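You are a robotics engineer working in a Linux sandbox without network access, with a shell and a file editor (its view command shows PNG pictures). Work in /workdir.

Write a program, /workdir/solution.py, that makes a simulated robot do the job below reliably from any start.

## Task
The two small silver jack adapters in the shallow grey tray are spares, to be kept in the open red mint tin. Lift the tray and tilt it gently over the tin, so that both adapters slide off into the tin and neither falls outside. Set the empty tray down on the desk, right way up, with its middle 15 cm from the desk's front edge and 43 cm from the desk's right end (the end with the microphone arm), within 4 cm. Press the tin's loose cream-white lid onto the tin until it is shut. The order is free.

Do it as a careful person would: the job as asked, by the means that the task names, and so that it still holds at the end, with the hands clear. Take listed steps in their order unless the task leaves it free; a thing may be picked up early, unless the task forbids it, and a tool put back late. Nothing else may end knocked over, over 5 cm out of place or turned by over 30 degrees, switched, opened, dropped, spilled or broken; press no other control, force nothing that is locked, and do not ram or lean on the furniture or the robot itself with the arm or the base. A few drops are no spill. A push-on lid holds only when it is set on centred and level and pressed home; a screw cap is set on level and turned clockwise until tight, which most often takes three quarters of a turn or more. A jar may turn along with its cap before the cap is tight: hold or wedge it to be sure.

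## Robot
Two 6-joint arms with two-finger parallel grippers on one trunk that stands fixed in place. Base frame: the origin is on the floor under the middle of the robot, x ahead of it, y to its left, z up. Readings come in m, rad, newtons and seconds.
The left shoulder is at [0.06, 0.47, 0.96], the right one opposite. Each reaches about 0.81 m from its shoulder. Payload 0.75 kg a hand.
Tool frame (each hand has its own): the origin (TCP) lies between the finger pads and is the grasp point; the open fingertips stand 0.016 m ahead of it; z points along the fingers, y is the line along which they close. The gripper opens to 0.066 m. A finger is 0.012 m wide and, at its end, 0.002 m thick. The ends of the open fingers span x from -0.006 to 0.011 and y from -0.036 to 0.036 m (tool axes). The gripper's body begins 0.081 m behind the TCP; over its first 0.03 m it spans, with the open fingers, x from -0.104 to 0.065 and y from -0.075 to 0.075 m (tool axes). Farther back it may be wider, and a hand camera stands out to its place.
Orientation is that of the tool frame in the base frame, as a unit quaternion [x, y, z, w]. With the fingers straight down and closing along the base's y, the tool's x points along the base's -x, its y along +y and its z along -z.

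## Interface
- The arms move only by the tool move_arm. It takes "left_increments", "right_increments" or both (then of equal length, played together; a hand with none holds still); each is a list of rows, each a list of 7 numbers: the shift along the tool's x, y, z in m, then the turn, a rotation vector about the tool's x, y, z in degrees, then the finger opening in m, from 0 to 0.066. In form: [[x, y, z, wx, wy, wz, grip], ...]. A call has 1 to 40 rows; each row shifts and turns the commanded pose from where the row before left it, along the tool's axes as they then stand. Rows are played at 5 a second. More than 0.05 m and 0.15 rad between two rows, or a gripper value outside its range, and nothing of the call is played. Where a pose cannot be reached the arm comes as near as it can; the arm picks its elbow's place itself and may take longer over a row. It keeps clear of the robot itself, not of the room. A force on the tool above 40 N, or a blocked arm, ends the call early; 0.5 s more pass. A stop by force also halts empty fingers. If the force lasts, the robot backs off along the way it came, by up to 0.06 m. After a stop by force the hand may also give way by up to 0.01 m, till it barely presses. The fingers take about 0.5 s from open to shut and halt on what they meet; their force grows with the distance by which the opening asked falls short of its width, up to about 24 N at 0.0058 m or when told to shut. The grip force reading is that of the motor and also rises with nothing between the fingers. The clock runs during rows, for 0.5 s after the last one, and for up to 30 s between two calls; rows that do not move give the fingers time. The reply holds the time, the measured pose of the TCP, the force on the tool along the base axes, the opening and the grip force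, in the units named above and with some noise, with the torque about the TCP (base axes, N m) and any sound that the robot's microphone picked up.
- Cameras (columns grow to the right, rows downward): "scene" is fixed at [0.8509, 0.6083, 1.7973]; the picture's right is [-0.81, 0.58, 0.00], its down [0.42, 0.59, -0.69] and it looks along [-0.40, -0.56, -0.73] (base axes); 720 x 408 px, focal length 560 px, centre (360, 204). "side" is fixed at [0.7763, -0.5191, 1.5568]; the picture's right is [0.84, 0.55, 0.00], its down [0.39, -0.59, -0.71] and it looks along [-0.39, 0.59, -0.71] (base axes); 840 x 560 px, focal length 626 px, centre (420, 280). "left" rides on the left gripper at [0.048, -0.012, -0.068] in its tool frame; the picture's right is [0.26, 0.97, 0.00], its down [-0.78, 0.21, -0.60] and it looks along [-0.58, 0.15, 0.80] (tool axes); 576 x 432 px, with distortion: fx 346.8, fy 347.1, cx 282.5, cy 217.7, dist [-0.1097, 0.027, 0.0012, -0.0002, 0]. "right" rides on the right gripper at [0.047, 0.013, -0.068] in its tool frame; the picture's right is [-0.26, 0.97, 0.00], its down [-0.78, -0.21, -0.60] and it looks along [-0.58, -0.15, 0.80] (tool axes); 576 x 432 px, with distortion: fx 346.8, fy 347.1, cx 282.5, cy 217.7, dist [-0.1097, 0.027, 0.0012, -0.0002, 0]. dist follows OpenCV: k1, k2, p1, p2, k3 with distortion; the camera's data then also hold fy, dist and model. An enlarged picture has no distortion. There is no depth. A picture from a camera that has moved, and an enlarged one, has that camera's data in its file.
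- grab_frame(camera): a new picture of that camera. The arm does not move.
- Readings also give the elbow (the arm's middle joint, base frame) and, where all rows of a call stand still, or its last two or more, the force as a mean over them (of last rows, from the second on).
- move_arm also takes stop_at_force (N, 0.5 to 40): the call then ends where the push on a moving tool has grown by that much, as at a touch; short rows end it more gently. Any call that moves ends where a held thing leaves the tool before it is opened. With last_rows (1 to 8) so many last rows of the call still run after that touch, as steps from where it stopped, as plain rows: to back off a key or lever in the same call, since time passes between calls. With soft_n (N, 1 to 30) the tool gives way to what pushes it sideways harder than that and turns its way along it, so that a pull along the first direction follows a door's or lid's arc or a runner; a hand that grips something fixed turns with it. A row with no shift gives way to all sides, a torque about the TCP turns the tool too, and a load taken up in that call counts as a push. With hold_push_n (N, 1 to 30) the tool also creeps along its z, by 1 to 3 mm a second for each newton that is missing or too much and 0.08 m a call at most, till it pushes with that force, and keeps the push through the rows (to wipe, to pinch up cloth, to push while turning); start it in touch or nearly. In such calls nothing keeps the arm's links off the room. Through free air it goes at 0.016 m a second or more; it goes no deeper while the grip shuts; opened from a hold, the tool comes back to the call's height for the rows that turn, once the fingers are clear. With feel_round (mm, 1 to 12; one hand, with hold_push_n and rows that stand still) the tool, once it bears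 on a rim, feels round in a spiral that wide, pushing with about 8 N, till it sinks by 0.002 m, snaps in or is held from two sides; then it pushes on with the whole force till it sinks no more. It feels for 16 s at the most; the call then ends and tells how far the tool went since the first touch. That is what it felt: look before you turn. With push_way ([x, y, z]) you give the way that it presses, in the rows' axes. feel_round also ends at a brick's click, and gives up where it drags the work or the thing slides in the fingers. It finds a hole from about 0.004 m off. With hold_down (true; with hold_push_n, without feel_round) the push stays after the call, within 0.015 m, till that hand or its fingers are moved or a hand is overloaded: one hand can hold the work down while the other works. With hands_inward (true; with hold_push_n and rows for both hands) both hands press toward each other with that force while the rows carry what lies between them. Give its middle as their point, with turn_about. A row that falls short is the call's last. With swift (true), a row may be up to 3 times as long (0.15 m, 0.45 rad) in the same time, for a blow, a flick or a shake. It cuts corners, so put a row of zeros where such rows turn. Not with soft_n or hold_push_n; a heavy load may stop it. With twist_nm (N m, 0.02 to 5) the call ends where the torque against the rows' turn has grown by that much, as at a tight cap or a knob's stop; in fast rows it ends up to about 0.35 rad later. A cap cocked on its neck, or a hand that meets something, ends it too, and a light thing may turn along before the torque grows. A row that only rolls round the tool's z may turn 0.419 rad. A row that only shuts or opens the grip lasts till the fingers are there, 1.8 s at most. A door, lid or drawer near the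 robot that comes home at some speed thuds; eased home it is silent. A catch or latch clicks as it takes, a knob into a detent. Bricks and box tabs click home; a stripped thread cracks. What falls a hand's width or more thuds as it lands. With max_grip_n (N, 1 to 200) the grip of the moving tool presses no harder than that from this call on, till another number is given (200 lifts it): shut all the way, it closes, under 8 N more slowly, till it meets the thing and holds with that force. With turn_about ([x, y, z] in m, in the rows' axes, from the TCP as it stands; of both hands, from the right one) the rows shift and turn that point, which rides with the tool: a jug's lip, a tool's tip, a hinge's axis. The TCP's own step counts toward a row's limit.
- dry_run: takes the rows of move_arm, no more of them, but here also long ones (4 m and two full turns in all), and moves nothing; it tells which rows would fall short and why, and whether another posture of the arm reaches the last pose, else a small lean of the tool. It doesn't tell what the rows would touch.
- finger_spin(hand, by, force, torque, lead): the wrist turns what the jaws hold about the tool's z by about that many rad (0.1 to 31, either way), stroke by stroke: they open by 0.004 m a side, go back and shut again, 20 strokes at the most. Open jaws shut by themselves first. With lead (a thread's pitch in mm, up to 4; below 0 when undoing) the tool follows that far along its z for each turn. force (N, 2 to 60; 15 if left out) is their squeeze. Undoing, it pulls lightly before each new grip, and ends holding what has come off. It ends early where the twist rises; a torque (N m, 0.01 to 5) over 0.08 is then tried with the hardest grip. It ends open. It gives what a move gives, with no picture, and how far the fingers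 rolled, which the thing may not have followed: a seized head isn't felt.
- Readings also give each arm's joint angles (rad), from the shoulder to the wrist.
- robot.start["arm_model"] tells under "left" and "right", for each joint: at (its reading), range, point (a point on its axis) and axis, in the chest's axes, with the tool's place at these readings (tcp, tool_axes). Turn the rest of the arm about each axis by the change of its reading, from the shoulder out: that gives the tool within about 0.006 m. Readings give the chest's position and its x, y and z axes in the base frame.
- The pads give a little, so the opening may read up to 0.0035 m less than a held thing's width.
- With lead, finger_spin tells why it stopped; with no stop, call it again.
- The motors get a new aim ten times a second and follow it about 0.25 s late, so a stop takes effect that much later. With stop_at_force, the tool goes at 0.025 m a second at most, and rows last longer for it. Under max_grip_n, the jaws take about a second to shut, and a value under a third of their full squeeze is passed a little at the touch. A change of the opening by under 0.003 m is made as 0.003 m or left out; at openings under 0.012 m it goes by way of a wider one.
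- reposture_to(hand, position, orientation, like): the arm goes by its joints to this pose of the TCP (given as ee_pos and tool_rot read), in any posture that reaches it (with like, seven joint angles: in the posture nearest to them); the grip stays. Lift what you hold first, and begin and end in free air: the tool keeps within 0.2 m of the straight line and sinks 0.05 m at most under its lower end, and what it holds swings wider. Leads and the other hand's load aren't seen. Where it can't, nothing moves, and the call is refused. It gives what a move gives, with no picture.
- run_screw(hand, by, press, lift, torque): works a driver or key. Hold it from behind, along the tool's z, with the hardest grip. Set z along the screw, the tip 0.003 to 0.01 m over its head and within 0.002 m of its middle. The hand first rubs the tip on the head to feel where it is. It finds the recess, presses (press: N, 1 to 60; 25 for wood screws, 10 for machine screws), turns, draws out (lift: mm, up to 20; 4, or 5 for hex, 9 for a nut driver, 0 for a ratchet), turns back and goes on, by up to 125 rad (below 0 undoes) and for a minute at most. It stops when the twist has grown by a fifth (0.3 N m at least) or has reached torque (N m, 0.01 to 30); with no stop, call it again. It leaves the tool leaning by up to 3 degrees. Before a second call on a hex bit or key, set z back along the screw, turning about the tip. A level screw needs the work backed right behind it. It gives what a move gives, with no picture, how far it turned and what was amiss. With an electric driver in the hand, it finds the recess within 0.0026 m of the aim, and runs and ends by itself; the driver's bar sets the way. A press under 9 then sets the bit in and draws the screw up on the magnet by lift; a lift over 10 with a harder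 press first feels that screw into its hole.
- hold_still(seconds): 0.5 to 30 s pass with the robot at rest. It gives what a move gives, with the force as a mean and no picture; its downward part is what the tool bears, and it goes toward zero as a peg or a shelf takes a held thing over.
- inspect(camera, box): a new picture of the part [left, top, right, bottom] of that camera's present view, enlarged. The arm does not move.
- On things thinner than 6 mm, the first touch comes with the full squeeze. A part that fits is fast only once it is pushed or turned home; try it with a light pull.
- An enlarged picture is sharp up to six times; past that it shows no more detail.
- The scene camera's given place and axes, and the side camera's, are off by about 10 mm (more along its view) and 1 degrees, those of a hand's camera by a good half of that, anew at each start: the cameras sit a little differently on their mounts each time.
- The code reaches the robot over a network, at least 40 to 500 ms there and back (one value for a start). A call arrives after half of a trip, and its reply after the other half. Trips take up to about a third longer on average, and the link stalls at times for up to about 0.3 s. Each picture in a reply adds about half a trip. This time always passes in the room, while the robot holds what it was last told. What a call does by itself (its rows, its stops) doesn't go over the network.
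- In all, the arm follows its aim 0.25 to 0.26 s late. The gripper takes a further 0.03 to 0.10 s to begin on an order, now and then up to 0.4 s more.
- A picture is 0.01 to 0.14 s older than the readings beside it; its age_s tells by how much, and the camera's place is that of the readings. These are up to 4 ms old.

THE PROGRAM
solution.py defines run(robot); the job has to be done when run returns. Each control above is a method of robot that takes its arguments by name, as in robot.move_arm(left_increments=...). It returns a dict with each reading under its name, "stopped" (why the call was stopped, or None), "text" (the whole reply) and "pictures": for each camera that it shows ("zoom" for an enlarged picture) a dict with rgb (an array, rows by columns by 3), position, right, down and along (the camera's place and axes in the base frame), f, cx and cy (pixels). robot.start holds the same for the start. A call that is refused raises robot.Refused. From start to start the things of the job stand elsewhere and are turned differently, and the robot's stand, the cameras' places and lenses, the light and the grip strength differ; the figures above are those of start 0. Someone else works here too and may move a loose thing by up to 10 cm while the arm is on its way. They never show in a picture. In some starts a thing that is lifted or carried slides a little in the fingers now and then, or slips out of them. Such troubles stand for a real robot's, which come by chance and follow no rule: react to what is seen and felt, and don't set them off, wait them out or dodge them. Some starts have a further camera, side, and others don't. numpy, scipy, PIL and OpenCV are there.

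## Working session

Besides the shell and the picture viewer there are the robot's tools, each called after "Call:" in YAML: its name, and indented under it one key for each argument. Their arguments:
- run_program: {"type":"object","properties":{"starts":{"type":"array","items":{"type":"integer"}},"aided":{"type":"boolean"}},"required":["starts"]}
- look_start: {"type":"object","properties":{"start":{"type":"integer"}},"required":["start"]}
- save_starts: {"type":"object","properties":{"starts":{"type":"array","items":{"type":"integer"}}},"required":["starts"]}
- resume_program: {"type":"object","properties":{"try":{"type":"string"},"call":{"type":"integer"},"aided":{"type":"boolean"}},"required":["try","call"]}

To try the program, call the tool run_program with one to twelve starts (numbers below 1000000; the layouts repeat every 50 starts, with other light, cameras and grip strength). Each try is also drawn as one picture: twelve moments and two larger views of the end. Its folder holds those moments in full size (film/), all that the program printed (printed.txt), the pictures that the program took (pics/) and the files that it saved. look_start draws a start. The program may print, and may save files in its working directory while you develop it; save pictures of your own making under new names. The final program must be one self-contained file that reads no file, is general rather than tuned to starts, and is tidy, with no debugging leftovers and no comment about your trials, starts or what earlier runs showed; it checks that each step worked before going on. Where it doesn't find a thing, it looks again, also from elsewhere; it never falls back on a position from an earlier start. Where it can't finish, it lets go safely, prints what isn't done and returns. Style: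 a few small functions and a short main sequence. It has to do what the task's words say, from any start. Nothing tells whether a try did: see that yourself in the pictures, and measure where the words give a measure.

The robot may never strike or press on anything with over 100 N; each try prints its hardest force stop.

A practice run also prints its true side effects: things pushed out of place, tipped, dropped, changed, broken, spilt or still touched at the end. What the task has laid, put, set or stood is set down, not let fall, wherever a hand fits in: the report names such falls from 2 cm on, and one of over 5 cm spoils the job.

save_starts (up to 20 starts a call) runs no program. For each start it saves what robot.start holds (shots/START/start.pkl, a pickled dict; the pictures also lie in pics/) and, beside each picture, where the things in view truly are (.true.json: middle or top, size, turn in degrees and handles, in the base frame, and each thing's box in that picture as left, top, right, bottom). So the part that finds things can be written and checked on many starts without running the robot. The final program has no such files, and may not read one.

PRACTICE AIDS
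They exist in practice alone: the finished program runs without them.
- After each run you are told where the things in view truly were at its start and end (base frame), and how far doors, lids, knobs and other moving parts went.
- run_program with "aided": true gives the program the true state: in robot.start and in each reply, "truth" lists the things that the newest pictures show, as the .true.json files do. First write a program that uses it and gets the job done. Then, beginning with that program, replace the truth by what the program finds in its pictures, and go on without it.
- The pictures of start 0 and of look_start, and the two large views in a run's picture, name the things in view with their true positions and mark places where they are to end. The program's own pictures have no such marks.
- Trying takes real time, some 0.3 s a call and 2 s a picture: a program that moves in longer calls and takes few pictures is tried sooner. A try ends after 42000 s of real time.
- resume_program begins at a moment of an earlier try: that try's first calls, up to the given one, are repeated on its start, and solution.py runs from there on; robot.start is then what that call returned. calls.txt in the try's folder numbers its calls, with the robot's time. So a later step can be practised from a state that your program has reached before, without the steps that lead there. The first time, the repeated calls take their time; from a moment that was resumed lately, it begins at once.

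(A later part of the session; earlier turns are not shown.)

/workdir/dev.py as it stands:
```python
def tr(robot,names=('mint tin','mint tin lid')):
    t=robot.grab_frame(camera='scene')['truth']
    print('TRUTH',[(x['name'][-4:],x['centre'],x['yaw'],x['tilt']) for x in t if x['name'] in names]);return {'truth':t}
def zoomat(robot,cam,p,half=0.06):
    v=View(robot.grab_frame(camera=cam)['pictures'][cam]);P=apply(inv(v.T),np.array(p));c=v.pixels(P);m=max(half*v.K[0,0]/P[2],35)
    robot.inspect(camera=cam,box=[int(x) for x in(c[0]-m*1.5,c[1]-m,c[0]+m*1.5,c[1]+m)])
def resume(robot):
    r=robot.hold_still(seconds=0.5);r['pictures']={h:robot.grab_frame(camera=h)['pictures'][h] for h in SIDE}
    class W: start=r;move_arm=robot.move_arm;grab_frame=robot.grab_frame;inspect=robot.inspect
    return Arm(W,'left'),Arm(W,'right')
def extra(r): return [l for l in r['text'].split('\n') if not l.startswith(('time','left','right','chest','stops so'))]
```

```bash
cd /workdir; ls; ls src; cat mk.sh; wc -l src/*.py
```

```text
cal.pkl
core.py
dev.py
ed.py
exp1.py
exp2.py
exp3.py
exp4.py
kin.py
kin0.py
lay.py
lib.py
libdev.py
marks.pkl
mk.sh
moves.txt
pick.py
pics
poursim.py
runs
scan.py
sheet.py
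shots
show.py
showlog.py
solution.py
src
src_v1
start0
t1.py
t10.py
t11.py
t12.py
t13.py
t14.py
t15.py
t16.py
t17.py
t18.py
t19.py
t2.py
t20.py
t21.py
t22.py
t23.py
t24.py
t25.py
t26.py
t27.py
t28.py
t29.py
t3.py
t30.py
t31.py
t32.py
t33.py
t34.py
t35.py
t4.py
t5.py
t6.py
t7.py
t8.py
t9.py
tab.py
trace.txt
v
vis.py
a_geometry.py
b_vision.py
c_arm.py
d_steps.py
dev.py
e_job.py
exp10.py
exp11.py
exp5.py
exp6.py
exp7.py
exp8.py
exp9.py
log.py
#!/bin/bash
cd /workdir; cat src/[a-z]_*.py > lib.py
if [ -n "$1" ]; then cat lib.py src/dev.py src/$1.py > solution.py; else cp lib.py solution.py; fi
cat lib.py src/dev.py > libdev.py
python3 -c "import solution"
   96 src/a_geometry.py
  235 src/b_vision.py
  210 src/c_arm.py
  133 src/d_steps.py
   31 src/dev.py
  277 src/e_job.py
   14 src/exp10.py
   12 src/exp11.py
   13 src/exp5.py
   10 src/exp6.py
   27 src/exp7.py
   28 src/exp8.py
   16 src/exp9.py
   67 src/log.py
 1169 total
```

```bash
cd /workdir/src; cat a_geometry.py b_vision.py
```

```text
"""Pour two jack adapters from a tray into a tin, set the tray down and shut the tin.

Poses are 4 x 4 matrices in the base frame, lengths are in metres and angles in degrees.
A thing's frame lies in the middle of its underside, with x along its length.
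"""
from collections import namedtuple
from contextlib import suppress
from itertools import product

import cv2
import numpy as np
from numpy.linalg import inv, norm
from scipy.ndimage import gaussian_filter1d
from scipy.spatial.transform import Rotation


class Trouble(Exception):
    """A step did not work."""


# ---------------------------------------------------------------- poses

def frame(rotation=np.eye(3), position=(0, 0, 0)):
    T = np.eye(4)
    T[:3, :3], T[:3, 3] = rotation, position
    return T


def shift(x=0.0, y=0.0, z=0.0):
    return frame(position=(x, y, z))


def turn(axis, degrees):
    i, j = {'x': (1, 2), 'y': (2, 0), 'z': (0, 1)}[axis]
    c, s, T = np.cos(np.radians(degrees)), np.sin(np.radians(degrees)), np.eye(4)
    T[i, i], T[i, j], T[j, i], T[j, j] = c, -s, s, c
    return T


def twist(vector):
    """The pose of a shift and a rotation vector (rad), given as six numbers."""
    return frame(Rotation.from_rotvec(vector[3:]).as_matrix(), vector[:3])


def apply(T, points):
    return np.asarray(points) @ T[:3, :3].T + T[:3, 3]


def rotation_vector(T):
    return Rotation.from_matrix(T[:3, :3]).as_rotvec()


def heading(T):
    return np.degrees(np.arctan2(T[1, 0], T[0, 0]))


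def tilt(T):
    return np.degrees(np.arccos(min(T[2, 2], 1)))


def level(T):
    return shift(*T[:3, 3]) @ turn('z', heading(T))


def apart(A, B):
    return norm((A - B)[:2, 3])


def facing(T, like):
    """T or T turned by half a turn, whichever heads more like the other pose."""
    return T if T[:2, 0] @ like[:2, 0] >= 0 else T @ turn('z', 180)


def hand(x, y, z, yaw=0, lean=0):
    """A tool pose with the fingers down, their tips leaning toward the heading yaw."""
    return shift(x, y, z) @ turn('z', yaw) @ turn('y', 180 - lean)


def pinch(x, y, z, yaw, lean):
    """Like hand, for the point between the pads' ends."""
    return hand(x, y, z, yaw, lean) @ shift(z=-0.012)


def hover(T):
    """The tool pose from which a grasp is begun and to which the hand withdraws."""
    return shift(z=0.035) @ T @ shift(z=-0.02)


def between(A, B, stride):
    """Poses from A (left out) to B, at most a stride apart; a radian counts as 0.22 m."""
    way, swing = (B - A)[:3, 3], rotation_vector(inv(A) @ B)
    count = int(max(norm(way), 0.22 * norm(swing)) / stride) + 1
    return [shift(*way * t) @ A @ twist(np.r_[0, 0, 0, swing * t])
            for t in np.arange(1, count + 1) / count]


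# ---------------------------------------------------------------- seeing

def redness(r, g, b):
    return (r - 1.6 * g + 0.6 * np.minimum(b, g)) / (r + 25)


def greyness(r, g, b):
    return (np.minimum(r, b) + 1) / (np.maximum(r, b) + 15)


def whiteness(r, g, b):
    return b / 255


def woodiness(r, g, b):
    return (r - b) / 255


def darkness(r, g, b):
    return -np.log(r + 40)


def ring(length, width, radius, z):
    """The corner points of a level rectangle with rounded corners."""
    angles = np.radians([a + 90 * k for k in range(4) for a in (0, 30, 60, 90)])
    corners = np.repeat([[1, 1], [-1, 1], [-1, -1], [1, -1]], 4, 0)
    middles = corners * [length / 2 - radius, width / 2 - radius]
    return np.c_[middles + radius * np.c_[np.cos(angles), np.sin(angles)], np.full(16, z)]


# A shape stands out by a colour measure along the silhouette of one of its hulls. The tray has
# four, since its long and its short outer walls may each be lit or dark.
Shape = namedtuple('Shape', 'name length width height colour hulls')
TIN = Shape('tin', 0.065, 0.05, 0.07, redness,
            [np.r_[ring(0.065, 0.05, 0.003, 0), ring(0.065, 0.05, 0.003, 0.07)]])
LID = Shape('lid', 0.068, 0.053, 0.012, whiteness, [ring(0.068, 0.053, 0.003, 0.012)])
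TRAY = Shape('tray', 0.15, 0.1, 0.014, greyness,
             [np.r_[ring(0.15, 0.1, 0.005, 0.014), ring(length, width, 0.005, 0)]
              for length, width in product((0.15, 0.1), (0.1, 0.05))])
TILTED_TRAY = TRAY._replace(hulls=TRAY.hulls[:1])
TRAY_WALL, TRAY_FLOOR, TIN_WALL = 0.0025, 0.0035, 0.002


class Picture:
    """A camera's picture with its lens and its pose."""

    def __init__(self, data):
        self.rgb = cv2.GaussianBlur(data['rgb'].astype(np.float32), (0, 0), 0.7)
        axes = np.array([data['right'], data['down'], data['along']]).T
        self.pose = frame(Rotation.from_matrix(axes).as_matrix(), data['position'])
        self.focal = np.array([data['f'], data.get('fy', data['f'])])
        self.centre = np.array([data['cx'], data['cy']]) - 0.5
        self.distortion = data.get('dist', np.zeros(5))

    def colour(self, measure):
        return measure(*cv2.split(self.rgb)).astype(np.float32)

    def project(self, points):
        x, y, z = np.moveaxis(apply(inv(self.pose), points), -1, 0)
        x, y = np.clip([x, y] / np.maximum(z, 1e-6), -1.5, 1.5)
        k1, k2, p1, p2, _ = self.distortion
        r = x * x + y * y
        gain = 1 + k1 * r + k2 * r * r + 2 * (p1 * y + p2 * x)
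        return np.stack([x * gain + p2 * r, y * gain + p1 * r], -1) * self.focal + self.centre

    def scale(self, T):
        """Pixels per metre at a pose."""
        return self.focal[0] / max((inv(self.pose) @ T)[2, 3], 0.05)


def sample(image, pixels):
    """The image's values at a grid of pixels; NaN outside the image."""
    return cv2.remap(image, pixels.astype(np.float32), None, cv2.INTER_LINEAR,
                     borderValue=(np.nan,) * 3)


def overhead(picture, measure, plane, xs, ys):
    """A colour measure as seen from above on a plane, with a row for each x."""
    grid = np.stack([*np.meshgrid(xs, ys, indexing='ij'), np.zeros((len(xs), len(ys)))], -1)
    return sample(picture.colour(measure), picture.project(apply(plane, grid)))


def silhouette(picture, hull, T):
    """The edges that bound a hull in the picture, as pairs of points in its own frame."""
    pixels = picture.project(apply(T, hull)).astype(np.float32)
    order = cv2.convexHull(pixels, returnPoints=False).ravel()
    return list(zip(hull[order], hull[np.roll(order, -1)]))


def tray_edges(picture, T):
    """Where the tray's bright rim and its foot may stand out."""
    foot, outer, inner = (silhouette(picture, hull, T) for hull in (
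        TRAY.hulls[0], ring(0.15, 0.1, 0.005, 0.014), ring(0.145, 0.095, 0.003, 0.014)))
    return [(a, b) for a, b in foot if a[2] + b[2] == 0] + outer + [(b, a) for a, b in inner]


def trace(picture, edges, T, spacing):
    """Points along the edges and the outward normal of each in the picture."""
    points, ways = [], []
    for a, b in edges:
        count = round(norm(b - a) / spacing)
        points += [a + (b - a) * (k + 0.5) / count for k in range(count)]
        ways += [b - a] * count
    points, ways = np.array(points), np.array(ways)
    way = picture.project(apply(T, points + 0.01 * ways)) - picture.project(apply(T, points))
    return points, way[:, ::-1] * [1, -1] / (norm(way, axis=1, keepdims=True) + 1e-9)


def search(picture, image, edges, T, span, spacing):
    """For several depths: the best contrast across the edges within the span, and its pose."""
    steps = np.linspace(-span, span, 17)
    points, normals = trace(picture, edges, T, spacing)
    normals = normals * max(0.1 * span * picture.scale(T), 2)
    for depth in np.linspace(-1.2 * span, 1.2 * span, 7):
        shifts = np.array(list(product(steps, steps, [depth]))) @ picture.pose[:3, :3].T
        pixels = picture.project(apply(T, points) + shifts[:, None])
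        contrast = sample(image, pixels - normals) - sample(image, pixels + normals)
        scores = np.clip(np.nan_to_num(contrast), -0.2, 0.2).mean(1)
        yield scores.max(), shift(*shifts[scores.argmax()]) @ T


def nearest_edges(image, pixels, normals, reach):
    """Where the image falls most steeply along each normal, and how far to trust that."""
    steps = np.arange(-reach - 3, reach + 3.1, 0.5)
    profiles = sample(image, pixels[:, None] + steps[:, None] * normals[:, None])
    slopes = np.nan_to_num(-2 * gaussian_filter1d(profiles, 1.5, order=1, mode='nearest'))
    k = 6 + np.argmax(slopes[:, 6:-6] * (1 - 0.4 * (steps[6:-6] / reach) ** 2), 1)
    a, b, c = (slopes[np.arange(len(k)), k + i] for i in (-1, 0, 1))
    offsets = steps[k] + np.clip(0.25 * (a - c) / np.minimum(a - 2 * b + c, -1e-9), -0.5, 0.5)
    return pixels + offsets[:, None] * normals, (b > 0.015) * np.clip(b / 0.05, 0, 1)


def refine(picture, image, edges_at, T, spacing, leeway, reaches=(12, 8, 5, 3, 3)):
    """Fit a pose to the image's edges. Returns it and the share of edge points that agree."""
    prior, x = np.diag(np.array(leeway) ** -2.0), np.zeros(6)
    for reach in reaches:
        points, normals = trace(picture, edges_at(T @ twist(x)), T @ twist(x), spacing)
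        pixels = picture.project(apply(T @ twist(x), points))
        found, trust = nearest_edges(image, pixels, normals, reach)

        def misfit(x):
            return ((picture.project(apply(T @ twist(x), points)) - found) * normals).sum(1)

        for _ in range(4):
            r = misfit(x)
            J = np.array([(misfit(x + 1e-5 * e) - r) / 1e-5 for e in np.eye(6)])
            weighted = J * trust / (1 + (4 * r / reach) ** 2) ** 2 / (reach / 2) ** 2
            x = x - np.linalg.solve(weighted @ J.T + prior, weighted @ r + prior @ x)
    return T @ twist(x), np.mean(trust / (1 + (misfit(x) / 1.5) ** 4))


def fit(picture, shape, guess, span=0.02, turns=(0,), axis='z', sway=0.08):
    """The pose of a shape near a guess, and the share of its outline that is seen there."""
    image, spacing = picture.colour(shape.colour), shape.length / 12
    leeway, fits = (0.03, 0.03, 0.03, sway, sway, sway), []
    for hull in shape.hulls:
        starts = [start for T in (guess @ turn(axis, angle) for angle in turns)
                  for start in search(picture, image, silhouette(picture, hull, T), T, span, spacing)]
        fits += [refine(picture, image, lambda T: silhouette(picture, hull, T), T, spacing / 4, leeway)
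                 for _, T in sorted(starts, key=lambda start: -start[0])[:4 + 3 * len(turns[:4])]]
    if shape is TRAY:
        image = picture.colour(whiteness)
        fits = [refine(picture, image, lambda T: tray_edges(picture, T), T, spacing / 4, leeway, (5, 3, 3))
                for T, _ in fits]
    return max(fits, key=lambda result: result[1])


def spot(picture, shape, near, radius):
    """The likeliest pose of a shape that stands in the plane of near, within a radius of it."""
    cell, hull = 0.003, shape.hulls[0]
    steps, height = np.arange(-radius - 0.1, radius + 0.1, cell), hull[:, 2].mean()
    plane = shift(*near[:3, 3]) @ shift(z=height)
    image = overhead(picture, shape.colour, plane, steps, steps)
    unseen = np.isnan(image) | (np.hypot(steps[:, None], steps) > radius)
    image = np.nan_to_num(image, nan=np.nanmedian(np.r_[image.ravel(), 0]))
    ray, grid, best = (plane - picture.pose)[:3, 3], np.mgrid[-40:41, -40:41], (-np.inf, near)
    for angle in range(0, 180, 10):
        corners = apply(turn('z', angle), hull) - np.outer(hull[:, 2] - height, ray / ray[2])
        outline = cv2.convexHull(np.int32(corners[:, 1::-1] / cell + 40.5))
        inside = cv2.fillConvexPoly(np.zeros((81, 81)), outline, 1)
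        rim = cv2.dilate(inside, np.ones((9, 9))) - inside
        x, y = np.tensordot(turn('z', -angle)[:2, :2] / [[shape.length], [shape.width]], grid, 1)
        masks = [inside] + [rim * (a > np.abs(b)) for a, b in ((x, y), (-x, y), (y, x), (-y, x))]
        middle, *sides = (cv2.filter2D(image, -1, mask / mask.sum()) for mask in masks)
        score = np.where(unseen, -np.inf, 2 * middle - np.mean(sides, 0) - np.max(sides, 0))
        i, j = np.unravel_index(score.argmax(), score.shape)
        if score[i, j] > best[0]:
            best = score[i, j], shift(*near[:3, 3]) @ shift(steps[i], steps[j]) @ turn('z', angle)
    return facing(best[1], near)


def desk_corner(picture, tray):
    """The desk's front right corner, x pointing away, seen in the plane that the tray lies on."""
    plane = tray @ turn('z', -heading(tray))
    xs, ys = np.arange(-0.35, 0.3, 0.002), np.arange(-0.75, 0.1, 0.002)
    views = {angle: overhead(picture, lambda r, g, b: g, plane @ turn('z', angle), xs, ys)
             for angle in np.arange(-9, 9.1, 0.5)}
    wood = overhead(picture, woodiness, plane, xs, ys) > 0.2
    fronts, ends = [], []
    for angle, view in views.items():
        rise = np.nan_to_num((view[4:] - view[:-4]) * wood[4:])[:, ys > -0.35].mean(1)
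        fronts.append((rise.max(), angle, xs[2 + rise.argmax()]))
    front_rise, front_angle, x = max(fronts)
    for angle, view in views.items():
        rise = np.nan_to_num(view[:, 6:] - view[:, :-6])[np.abs(xs - x - 0.15) < 0.08].mean(0)
        rise *= (ys[3:-3] < -0.2) * (abs(angle - front_angle) <= 2)
        ends.append((rise.max(), ys[3 + rise.argmax()]))
    end_rise, y = max(ends)
    if min(front_rise, end_rise) < 20:
        raise Trouble('the edges of the desk are not seen')
    return plane @ turn('z', front_angle) @ shift(x, y)


def adapters_along(picture, tray):
    """Where along the tray's length the adapters lie, by their fine lines; None if it is empty."""
    xs, ys = np.arange(-0.06, 0.06, 0.001), np.arange(-0.046, 0.046, 0.001)
    image = np.nan_to_num(overhead(picture, darkness, tray @ shift(z=0.008), xs, ys))
    marks = xs[np.nonzero(cv2.morphologyEx(image, cv2.MORPH_TOPHAT, np.ones((7, 1))) > 0.15)[0]]
    return np.percentile(marks, (2, 98)).mean() if len(marks) > 12 else None


def red_unchanged(before, after):
    """The share of a picture's red pixels that are about as bright in a later one."""
    change = np.log((after.rgb[..., 0] + 10) / (before.rgb[..., 0] + 10))
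    return np.mean(np.abs(change[before.colour(redness) > 0.3]) < 0.3)


def finger_edges(opening):
    """The edges of both fingers' ends that a hand's camera sees, in the tool frame."""
    corners = np.array([[10.7, 9.3, -1.1], [6.2, 1.9, 18.9], [6.2, -0.1, 18.9],
                        [-3.4, -0.1, 18.9], [-10.8, 1.9, -1.1]]) / 1000 + [0, opening / 2, 0]
    edges = [(corners[i + 1], corners[i]) for i in (0, 2, 3)]
    return edges + [(b * [1, -1, 1], a * [1, -1, 1]) for a, b in edges]
```

```bash
cd /workdir/src; cat c_arm.py d_steps.py
```

```text
# ---------------------------------------------------------------- moving

OPEN = 0.066
LIFT = shift(z=0.025)
SIGN = {'left': -1, 'right': 1}
# How far at least each joint's command leads it while its angle falls, and while it rises.
FRICTION = np.array([[-0.05, -1.7, -0.3, 0, -0.1, 0], [0.1, 0.5, 0.3, 0, 0.1, 0]])


def shoulder(side):
    return np.array([0.06, -0.47 * SIGN[side], 0.96])


def tool_pose(side, q):
    return (shift(*shoulder(side)) @ turn('z', q[0]) @ turn('y', q[1]) @ shift(0.0596, 0, 0.3)
            @ turn('y', q[2]) @ shift(z=0.3) @ turn('z', q[3]) @ turn('y', q[4])
            @ turn('z', q[5]) @ shift(z=0.2))


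def joint_angles(side, T):
    """The joint angles of a tool pose, with the elbow up and the wrist bent down."""
    wrist = apply(T, (0, 0, -0.2)) - shoulder(side)
    upper, offset = np.hypot(0.0596, 0.3), np.arctan2(0.0596, 0.3)
    bend = np.arccos(np.clip((wrist @ wrist - upper ** 2 - 0.09) / (0.6 * upper), -1, 1))
    lift = (np.arctan2(norm(wrist[:2]), wrist[2]) - offset
            - np.arctan2(0.3 * np.sin(bend), upper + 0.3 * np.cos(bend)))
    arm = np.degrees([np.arctan2(wrist[1], wrist[0]), lift, bend + offset])
    M = (turn('z', arm[0]) @ turn('y', arm[1] + arm[2])).T @ T
    return np.r_[arm, np.degrees([np.arctan2(M[1, 2], M[0, 2]), np.arccos(np.clip(M[2, 2], -1, 1)),
                                  np.arctan2(M[2, 1], -M[2, 0])])]


def stretch(side, *poses):
    """By how many degrees the elbow is too straight for ease on a way; inf if out of range."""
    way = [poses[0]] + [T for A, B in zip(poses, poses[1:]) for T in between(A, B, 0.04)]
    q = np.array([joint_angles(side, T) for T in way])
    inside = (q > [-160, -95, 37, -160, 14, -160]) & (q < [160, 66, 170, 160, 120, 160])
    if inside.all() and np.all(np.abs(np.diff(q, axis=0)) < 60):
        return max(62 - q[:, 2].min(), 0)
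    return np.inf


class Arm:
    """One arm with its gripper and its camera."""

    def __init__(self, robot, side):
        self.robot, self.side, self.reading = robot, side, robot.start
        self.command, self.opening, self.trail = self.pose, OPEN, []
        self.lens = Picture(robot.start['pictures'][side])
        self.mount = self.given_mount = inv(self.pose) @ self.lens.pose

    @property
    def pose(self):
        return frame(Rotation.from_quat(self.reading[self.side + '_tool_rot']).as_matrix(),
                     self.reading[self.side + '_ee_pos'])

    @property
    def width(self):
        return self.reading[self.side + '_width']

    @property
    def joints(self):
        return joint_angles(self.side, self.pose)

    @property
    def lag(self):
        return joint_angles(self.side, self.command) - self.joints

    def move(self, *poses, speed=0.12, rest=1):
        """Command the tool through the poses in straight lines, then rest for some rows."""
        rows = []
        for goal in poses:
            for T in between(self.command, goal, speed / 5):
                step, self.command = inv(self.command) @ T, T
                rows.append([*step[:3, 3], *np.degrees(rotation_vector(step)), self.opening])
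        rows = np.array(rows + [[0] * 6 + [self.opening]] * rest).tolist()
        for k in range(0, len(rows), 40):
            self.reading = self.robot.move_arm(**{self.side + '_increments': rows[k:k + 40]})
            if self.reading['stopped']:
                self.command = self.pose
                raise Trouble(f'the {self.side} arm stopped: {self.reading["stopped"]}')

    def nudge(self, goal, speed=0.06):
        """Move to a goal nearby, commanding beyond it what the joints lose to sag and friction."""
        aim, lag = joint_angles(self.side, goal), self.lag
        lag = np.where(aim < self.joints - 0.12, np.minimum(lag, FRICTION[0]), lag)
        lag = np.where(aim > self.joints + 0.12, np.maximum(lag, FRICTION[1]), lag)
        self.move(tool_pose(self.side, aim + lag), speed=speed, rest=0)

    def follow(self, *poses):
        """Carry what the hand holds through the poses, and remember them for the way back."""
        for pose in poses:
            self.nudge(pose, speed=0.08)
            self.trail.append(pose)

    def settle(self, goal, within=0.0015, height=0.003):
        """Nudge the tool until it is read at the goal."""
        for _ in range(6):
            if (apart(goal, self.pose) < within and abs((goal - self.pose)[2, 3]) < height
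                    and norm(rotation_vector(inv(self.pose) @ goal)) < 0.02):
                break
            self.nudge(goal)

    def sink(self, line, step):
        """Nudge the tool a step down the vertical through a pose. Returns how far it went."""
        height = self.pose[2, 3]
        self.nudge(shift(z=height - step - line[2, 3]) @ line)
        return height - self.pose[2, 3]

    def touch_down(self, goal):
        """Come down on a goal whose height is roughly known, until the tool rests lightly."""
        self.settle(shift(z=0.017) @ goal, height=0.005)
        commands, sunk = [], []
        while self.pose[2, 3] > goal[2, 3] - 0.03 and len(sunk) < 20:
            commands.append(self.command)
            sunk.append(self.sink(goal, 0.004))
            if len(sunk) > 1 and sum(sunk[-2:]) < 0.003 and self.lag[1] > 1.15:
                return self.move(commands[-2], rest=0)
        raise Trouble(f'the {self.side} hand feels nothing to rest on')

    def press(self, force):
        """Push straight down on what the tool rests on, until the force reads so high."""
        command, pose = self.command, self.pose
        with suppress(Trouble):  # a stop by force is a full press too
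            for _ in range(10):
                if self.reading[self.side + '_contact_force'][2] < force:
                    self.sink(pose, 0.008)
            self.move(rest=2)
            self.move(command, speed=0.06, rest=0)

    def set_fingers(self, opening):
        self.opening = opening
        self.move(rest=4)

    def grip(self, width):
        """Shut the fingers on a thing of a known width."""
        self.set_fingers(0)
        if abs(self.width - width) > 0.001 + 0.12 * width:
            raise Trouble(f'the {self.side} hand has missed its grasp')
        self.trail = [self.pose]

    def lift(self, height=0.025):
        self.settle(shift(z=height) @ self.pose, within=0.005, height=0.005)
        self.move()

    def put(self, goal):
        """Set down what the hand holds and withdraw. Returns the pose in which it let go."""
        self.touch_down(goal)
        rest, self.trail = self.pose, []
        self.set_fingers(min(self.width + 0.025, OPEN))
        self.settle(shift(z=0.03) @ rest, within=0.004, height=0.008)
        self.move(hover(rest))
        return rest

    def let_go(self):
        """Take what the hand holds back the way it came and set it down; lift an empty hand."""
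        if self.trail and self.width > 0.001:
            for pose in [self.pose, *self.trail[::-1]]:
                self.nudge(LIFT @ pose, speed=0.08)
            self.put(self.trail[0])
        elif self.pose[2, 3] < 0.95:
            self.set_fingers(min(self.width + 0.025, OPEN))
            self.nudge(hover(self.pose))
        self.trail = []

    def look(self, shape=None, at=None, margin=0.02):
        """A picture from the hand's camera: all of its view, or enlarged on a shape at a pose."""
        if shape is None:
            data = self.robot.grab_frame(camera=self.side)['pictures'][self.side]
        else:
            self.lens.pose = self.pose @ self.mount
            pixels, size = self.lens.project(apply(at, shape.hulls[0])), self.lens.rgb.shape[1::-1]
            half = (np.ptp(pixels, axis=0) / 2 + margin * self.lens.scale(at)) / size
            half = np.multiply(size, np.clip(half.max(), 0.09, 0.5))
            middle = np.clip((pixels.min(0) + pixels.max(0)) / 2, half, size - half)
            box = [int(x) for x in (*(middle - half), *(middle + half))]
            data = self.robot.inspect(camera=self.side, box=box)['pictures']['zoom']
        picture = Picture(data)
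        picture.pose = picture.pose @ inv(self.given_mount) @ self.mount
        return picture

    def calibrate(self, poses):
        """Find how the camera truly sits on the hand, from the open fingers in its picture."""
        self.opening = OPEN
        for pose in poses:
            self.move(pose, rest=2)
            picture, edges = self.look(), finger_edges(self.width)
            image = picture.colour(darkness)
            _, tool = max(search(picture, image, edges, self.pose, 0.014, 0.002), key=lambda s: s[0])
            tool, seen = refine(picture, image, lambda T: edges, tool, 0.001,
                                (0.005, 0.005, 0.008, 0.006, 0.006, 0.008))
            if seen > 0.7:
                self.mount = inv(tool) @ picture.pose
                return
        raise Trouble(f'the {self.side} camera does not make out its fingers')

    def viewpoint(self, T):
        """The pose from which the camera sees a thing from close by, clear of the fingers."""
        x, y, _ = T[:3, 3] - shoulder(self.side)
        tool = hand(0, 0, 0, np.degrees(np.arctan2(y, x)), np.interp(np.hypot(x, y), (0.66, 0.78), (20, 35)))
        return shift(*(T[:3, 3] - apply(tool @ self.mount, (0, -0.035, 0.24)))) @ tool

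    def aimed(self, eye, target):
        """The pose that puts the camera at eye, with the target in the middle of its picture."""
        x, y, z = np.subtract(target, eye)
        camera = (shift(*eye) @ turn('z', np.degrees(np.arctan2(y, x)))
                  @ turn('y', np.degrees(np.arctan2(np.hypot(x, y), z))) @ turn('z', 90))
        return camera @ inv(self.mount)


# ---------------------------------------------------------------- handling things

DESK = 0.8  # the height of its top
ON_TIN = shift(z=TIN.height)
PARK = {'left': hand(0.24, 0.3, 1.02, -40, 10), 'right': hand(0.22, -0.28, 0.97, 40, 15)}
HAND_BODY = np.array([*product((-0.04, 0.04), (-0.075, 0.075), (-0.081, -0.11)),
                      *product((-0.104, 0.07), (-0.04, 0.04), (-0.07, -0.13))])
# A way to move a thing: the arm, its pose in the thing's frame, the width between its fingers,
# the poses that the thing is to pass, and a cost for ranking.
Plan = namedtuple('Plan', 'side grasp width way cost', defaults=[0])


def sight(arm, shape, guess, least, span=0.02, **options):
    """A thing's pose from an enlarged picture of the place where it should be."""
    T, seen = fit(arm.look(shape, guess, span + 0.01), shape, guess, span, **options)
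    if seen < least:
        raise Trouble(f'the {shape.name} is not seen where it should be')
    return T


def find(arm, shape, near, radius):
    """A thing's pose, if it stands upright within a radius of near and in the camera's view."""
    picture, least = arm.look(), 0.8 if shape is LID else 0.55
    turns = range(0, 180, 10) if shape is TIN else (-5, 0, 5)
    for reach in (radius, radius / 3):
        with suppress(Trouble):
            T = sight(arm, shape, spot(picture, shape, near, reach), least, 0.025, turns=turns)
            if tilt(T) < 15 and abs((T - near)[2, 3]) < 0.05:
                return facing(T, near)
    raise Trouble(f'the {shape.name} is not seen standing near its place')


class Handler:
    """The two arms, and where the things on the desk were last seen."""

    def __init__(self, robot):
        self.arms = {side: Arm(robot, side) for side in SIGN}
        self.at, self.front = {}, None

    def note(self, shape, T, like):
        """Keep a seen pose, set level at the height of another."""
        self.at[shape.name] = shift(z=(like - T)[2, 3]) @ level(T)

    def park(self, arm):
        if not np.allclose(arm.command, PARK[arm.side]):
            arm.opening = OPEN
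            if arm.command[2, 3] < 0.92:
                arm.move(arm.viewpoint(shift(*arm.command[:2, 3], DESK + 0.02)), rest=0)
            arm.move(PARK[arm.side])

    def use(self, side):
        """An arm, once the other one is out of its way."""
        self.park(self.arms['left' if side == 'right' else 'right'])
        return self.arms[side]

    def search(self, arm, shape, radius, *places):
        """Look for a thing round some places, from above the robot and from several sides."""
        for aside, near in product((0, -0.1, 0.08), places):
            x, y, z = near[:3, 3]
            arm.move(arm.aimed((0.12, y + aside * SIGN[arm.side], 1.15), (x, y, z)), rest=2)
            with suppress(Trouble):
                return self.note(shape, find(arm, shape, near, radius), near)
        raise Trouble(f'the {shape.name} is not found')

    def examine(self, arm, shape):
        """A thing's pose as an arm sees it from close by; it is searched for if it is gone."""
        arm.opening = OPEN
        for _ in range(3):
            near = self.at[shape.name]
            arm.move(arm.viewpoint(near @ shift(z=shape.height / 2)), rest=2)
            try:
                T = find(arm, shape, near, 0.14)
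            except Trouble:
                on_tin = [ON_TIN @ self.at['tin']] if shape is LID else []
                self.search(arm, shape, 0.25, shift(z=DESK - near[2, 3]) @ near, *on_tin)
                continue
            self.note(shape, T, near)
            if apart(T, near) < 0.05:
                return T
        raise Trouble(f'the {shape.name} is not seen from close by')

    def strain(self, side, *poses):
        """Like stretch, and inf too if the hand would meet the desk, its shelf or the gear around."""
        x, y, z = np.vstack([apply(inv(self.front) @ T, HAND_BODY) for T in poses]).T
        floor = np.select([x > 0.378, y > 0.43, x > 0.28], [0.18, 0.1, 0.06], 0.03)
        return stretch(side, *poses) + 1000 * max(x.max() - 0.355, 0) if np.all(z > floor) else np.inf

    def choose(self, shape, plans):
        """The easiest of the plans, or None if none can be carried out."""
        T, best, least = self.at[shape.name], None, np.inf
        for plan in sorted(plans, key=lambda plan: plan.cost):
            if plan.cost < least:
                poses = [P @ plan.grasp for P in (T, LIFT @ T, *plan.way)]
                view = self.arms[plan.side].viewpoint(T)
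                cost = plan.cost + 2 * self.strain(plan.side, view, hover(poses[0]), *poses)
                if cost < least:
                    best, least = plan, cost
        return best

    def take(self, shape, plans):
        """Grasp a thing by the easiest plan. Returns that and the pose it was seen in."""
        side, plan = None, self.choose(shape, plans())
        for _ in range(2):
            if plan and plan.side != side:
                side, T = plan.side, self.examine(self.use(plan.side), shape)
                plan = self.choose(shape, plans())
        if not plan or plan.side != side:
            raise Trouble(f'the {shape.name} is out of reach')
        arm = self.arms[side]
        arm.opening = min(plan.width + 0.028, OPEN)
        arm.move(hover(T @ plan.grasp), rest=2)
        T = sight(arm, shape, T, 0.2, 0.015, sway=0.02)
        if (self.at[shape.name] @ plan.grasp)[2, 3] < DESK + 0.04:
            arm.touch_down(shift(z=DESK - T[2, 3]) @ T @ plan.grasp)
            T = shift(z=(arm.pose - T @ plan.grasp)[2, 3]) @ T
        else:
            arm.settle(shift(z=0.03) @ T @ plan.grasp, height=0.006)
            arm.settle(T @ plan.grasp)
        arm.grip(plan.width)
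        return plan, T

    def carry(self, shape, plans, height=0.025):
        """Move a thing low over the desk. Returns the arm that did it and where the thing stood."""
        plan, T = self.take(shape, plans)
        arm, start, goal = self.arms[plan.side], self.at[shape.name], plan.way[-1]
        T = shift(*(goal - T)[:2, 3]) @ T @ turn('z', heading(goal) - heading(start))
        arm.lift(height)
        arm.follow(shift(z=height) @ T @ plan.grasp)
        arm.put(T @ plan.grasp)
        self.at[shape.name] = goal
        return arm, start
```

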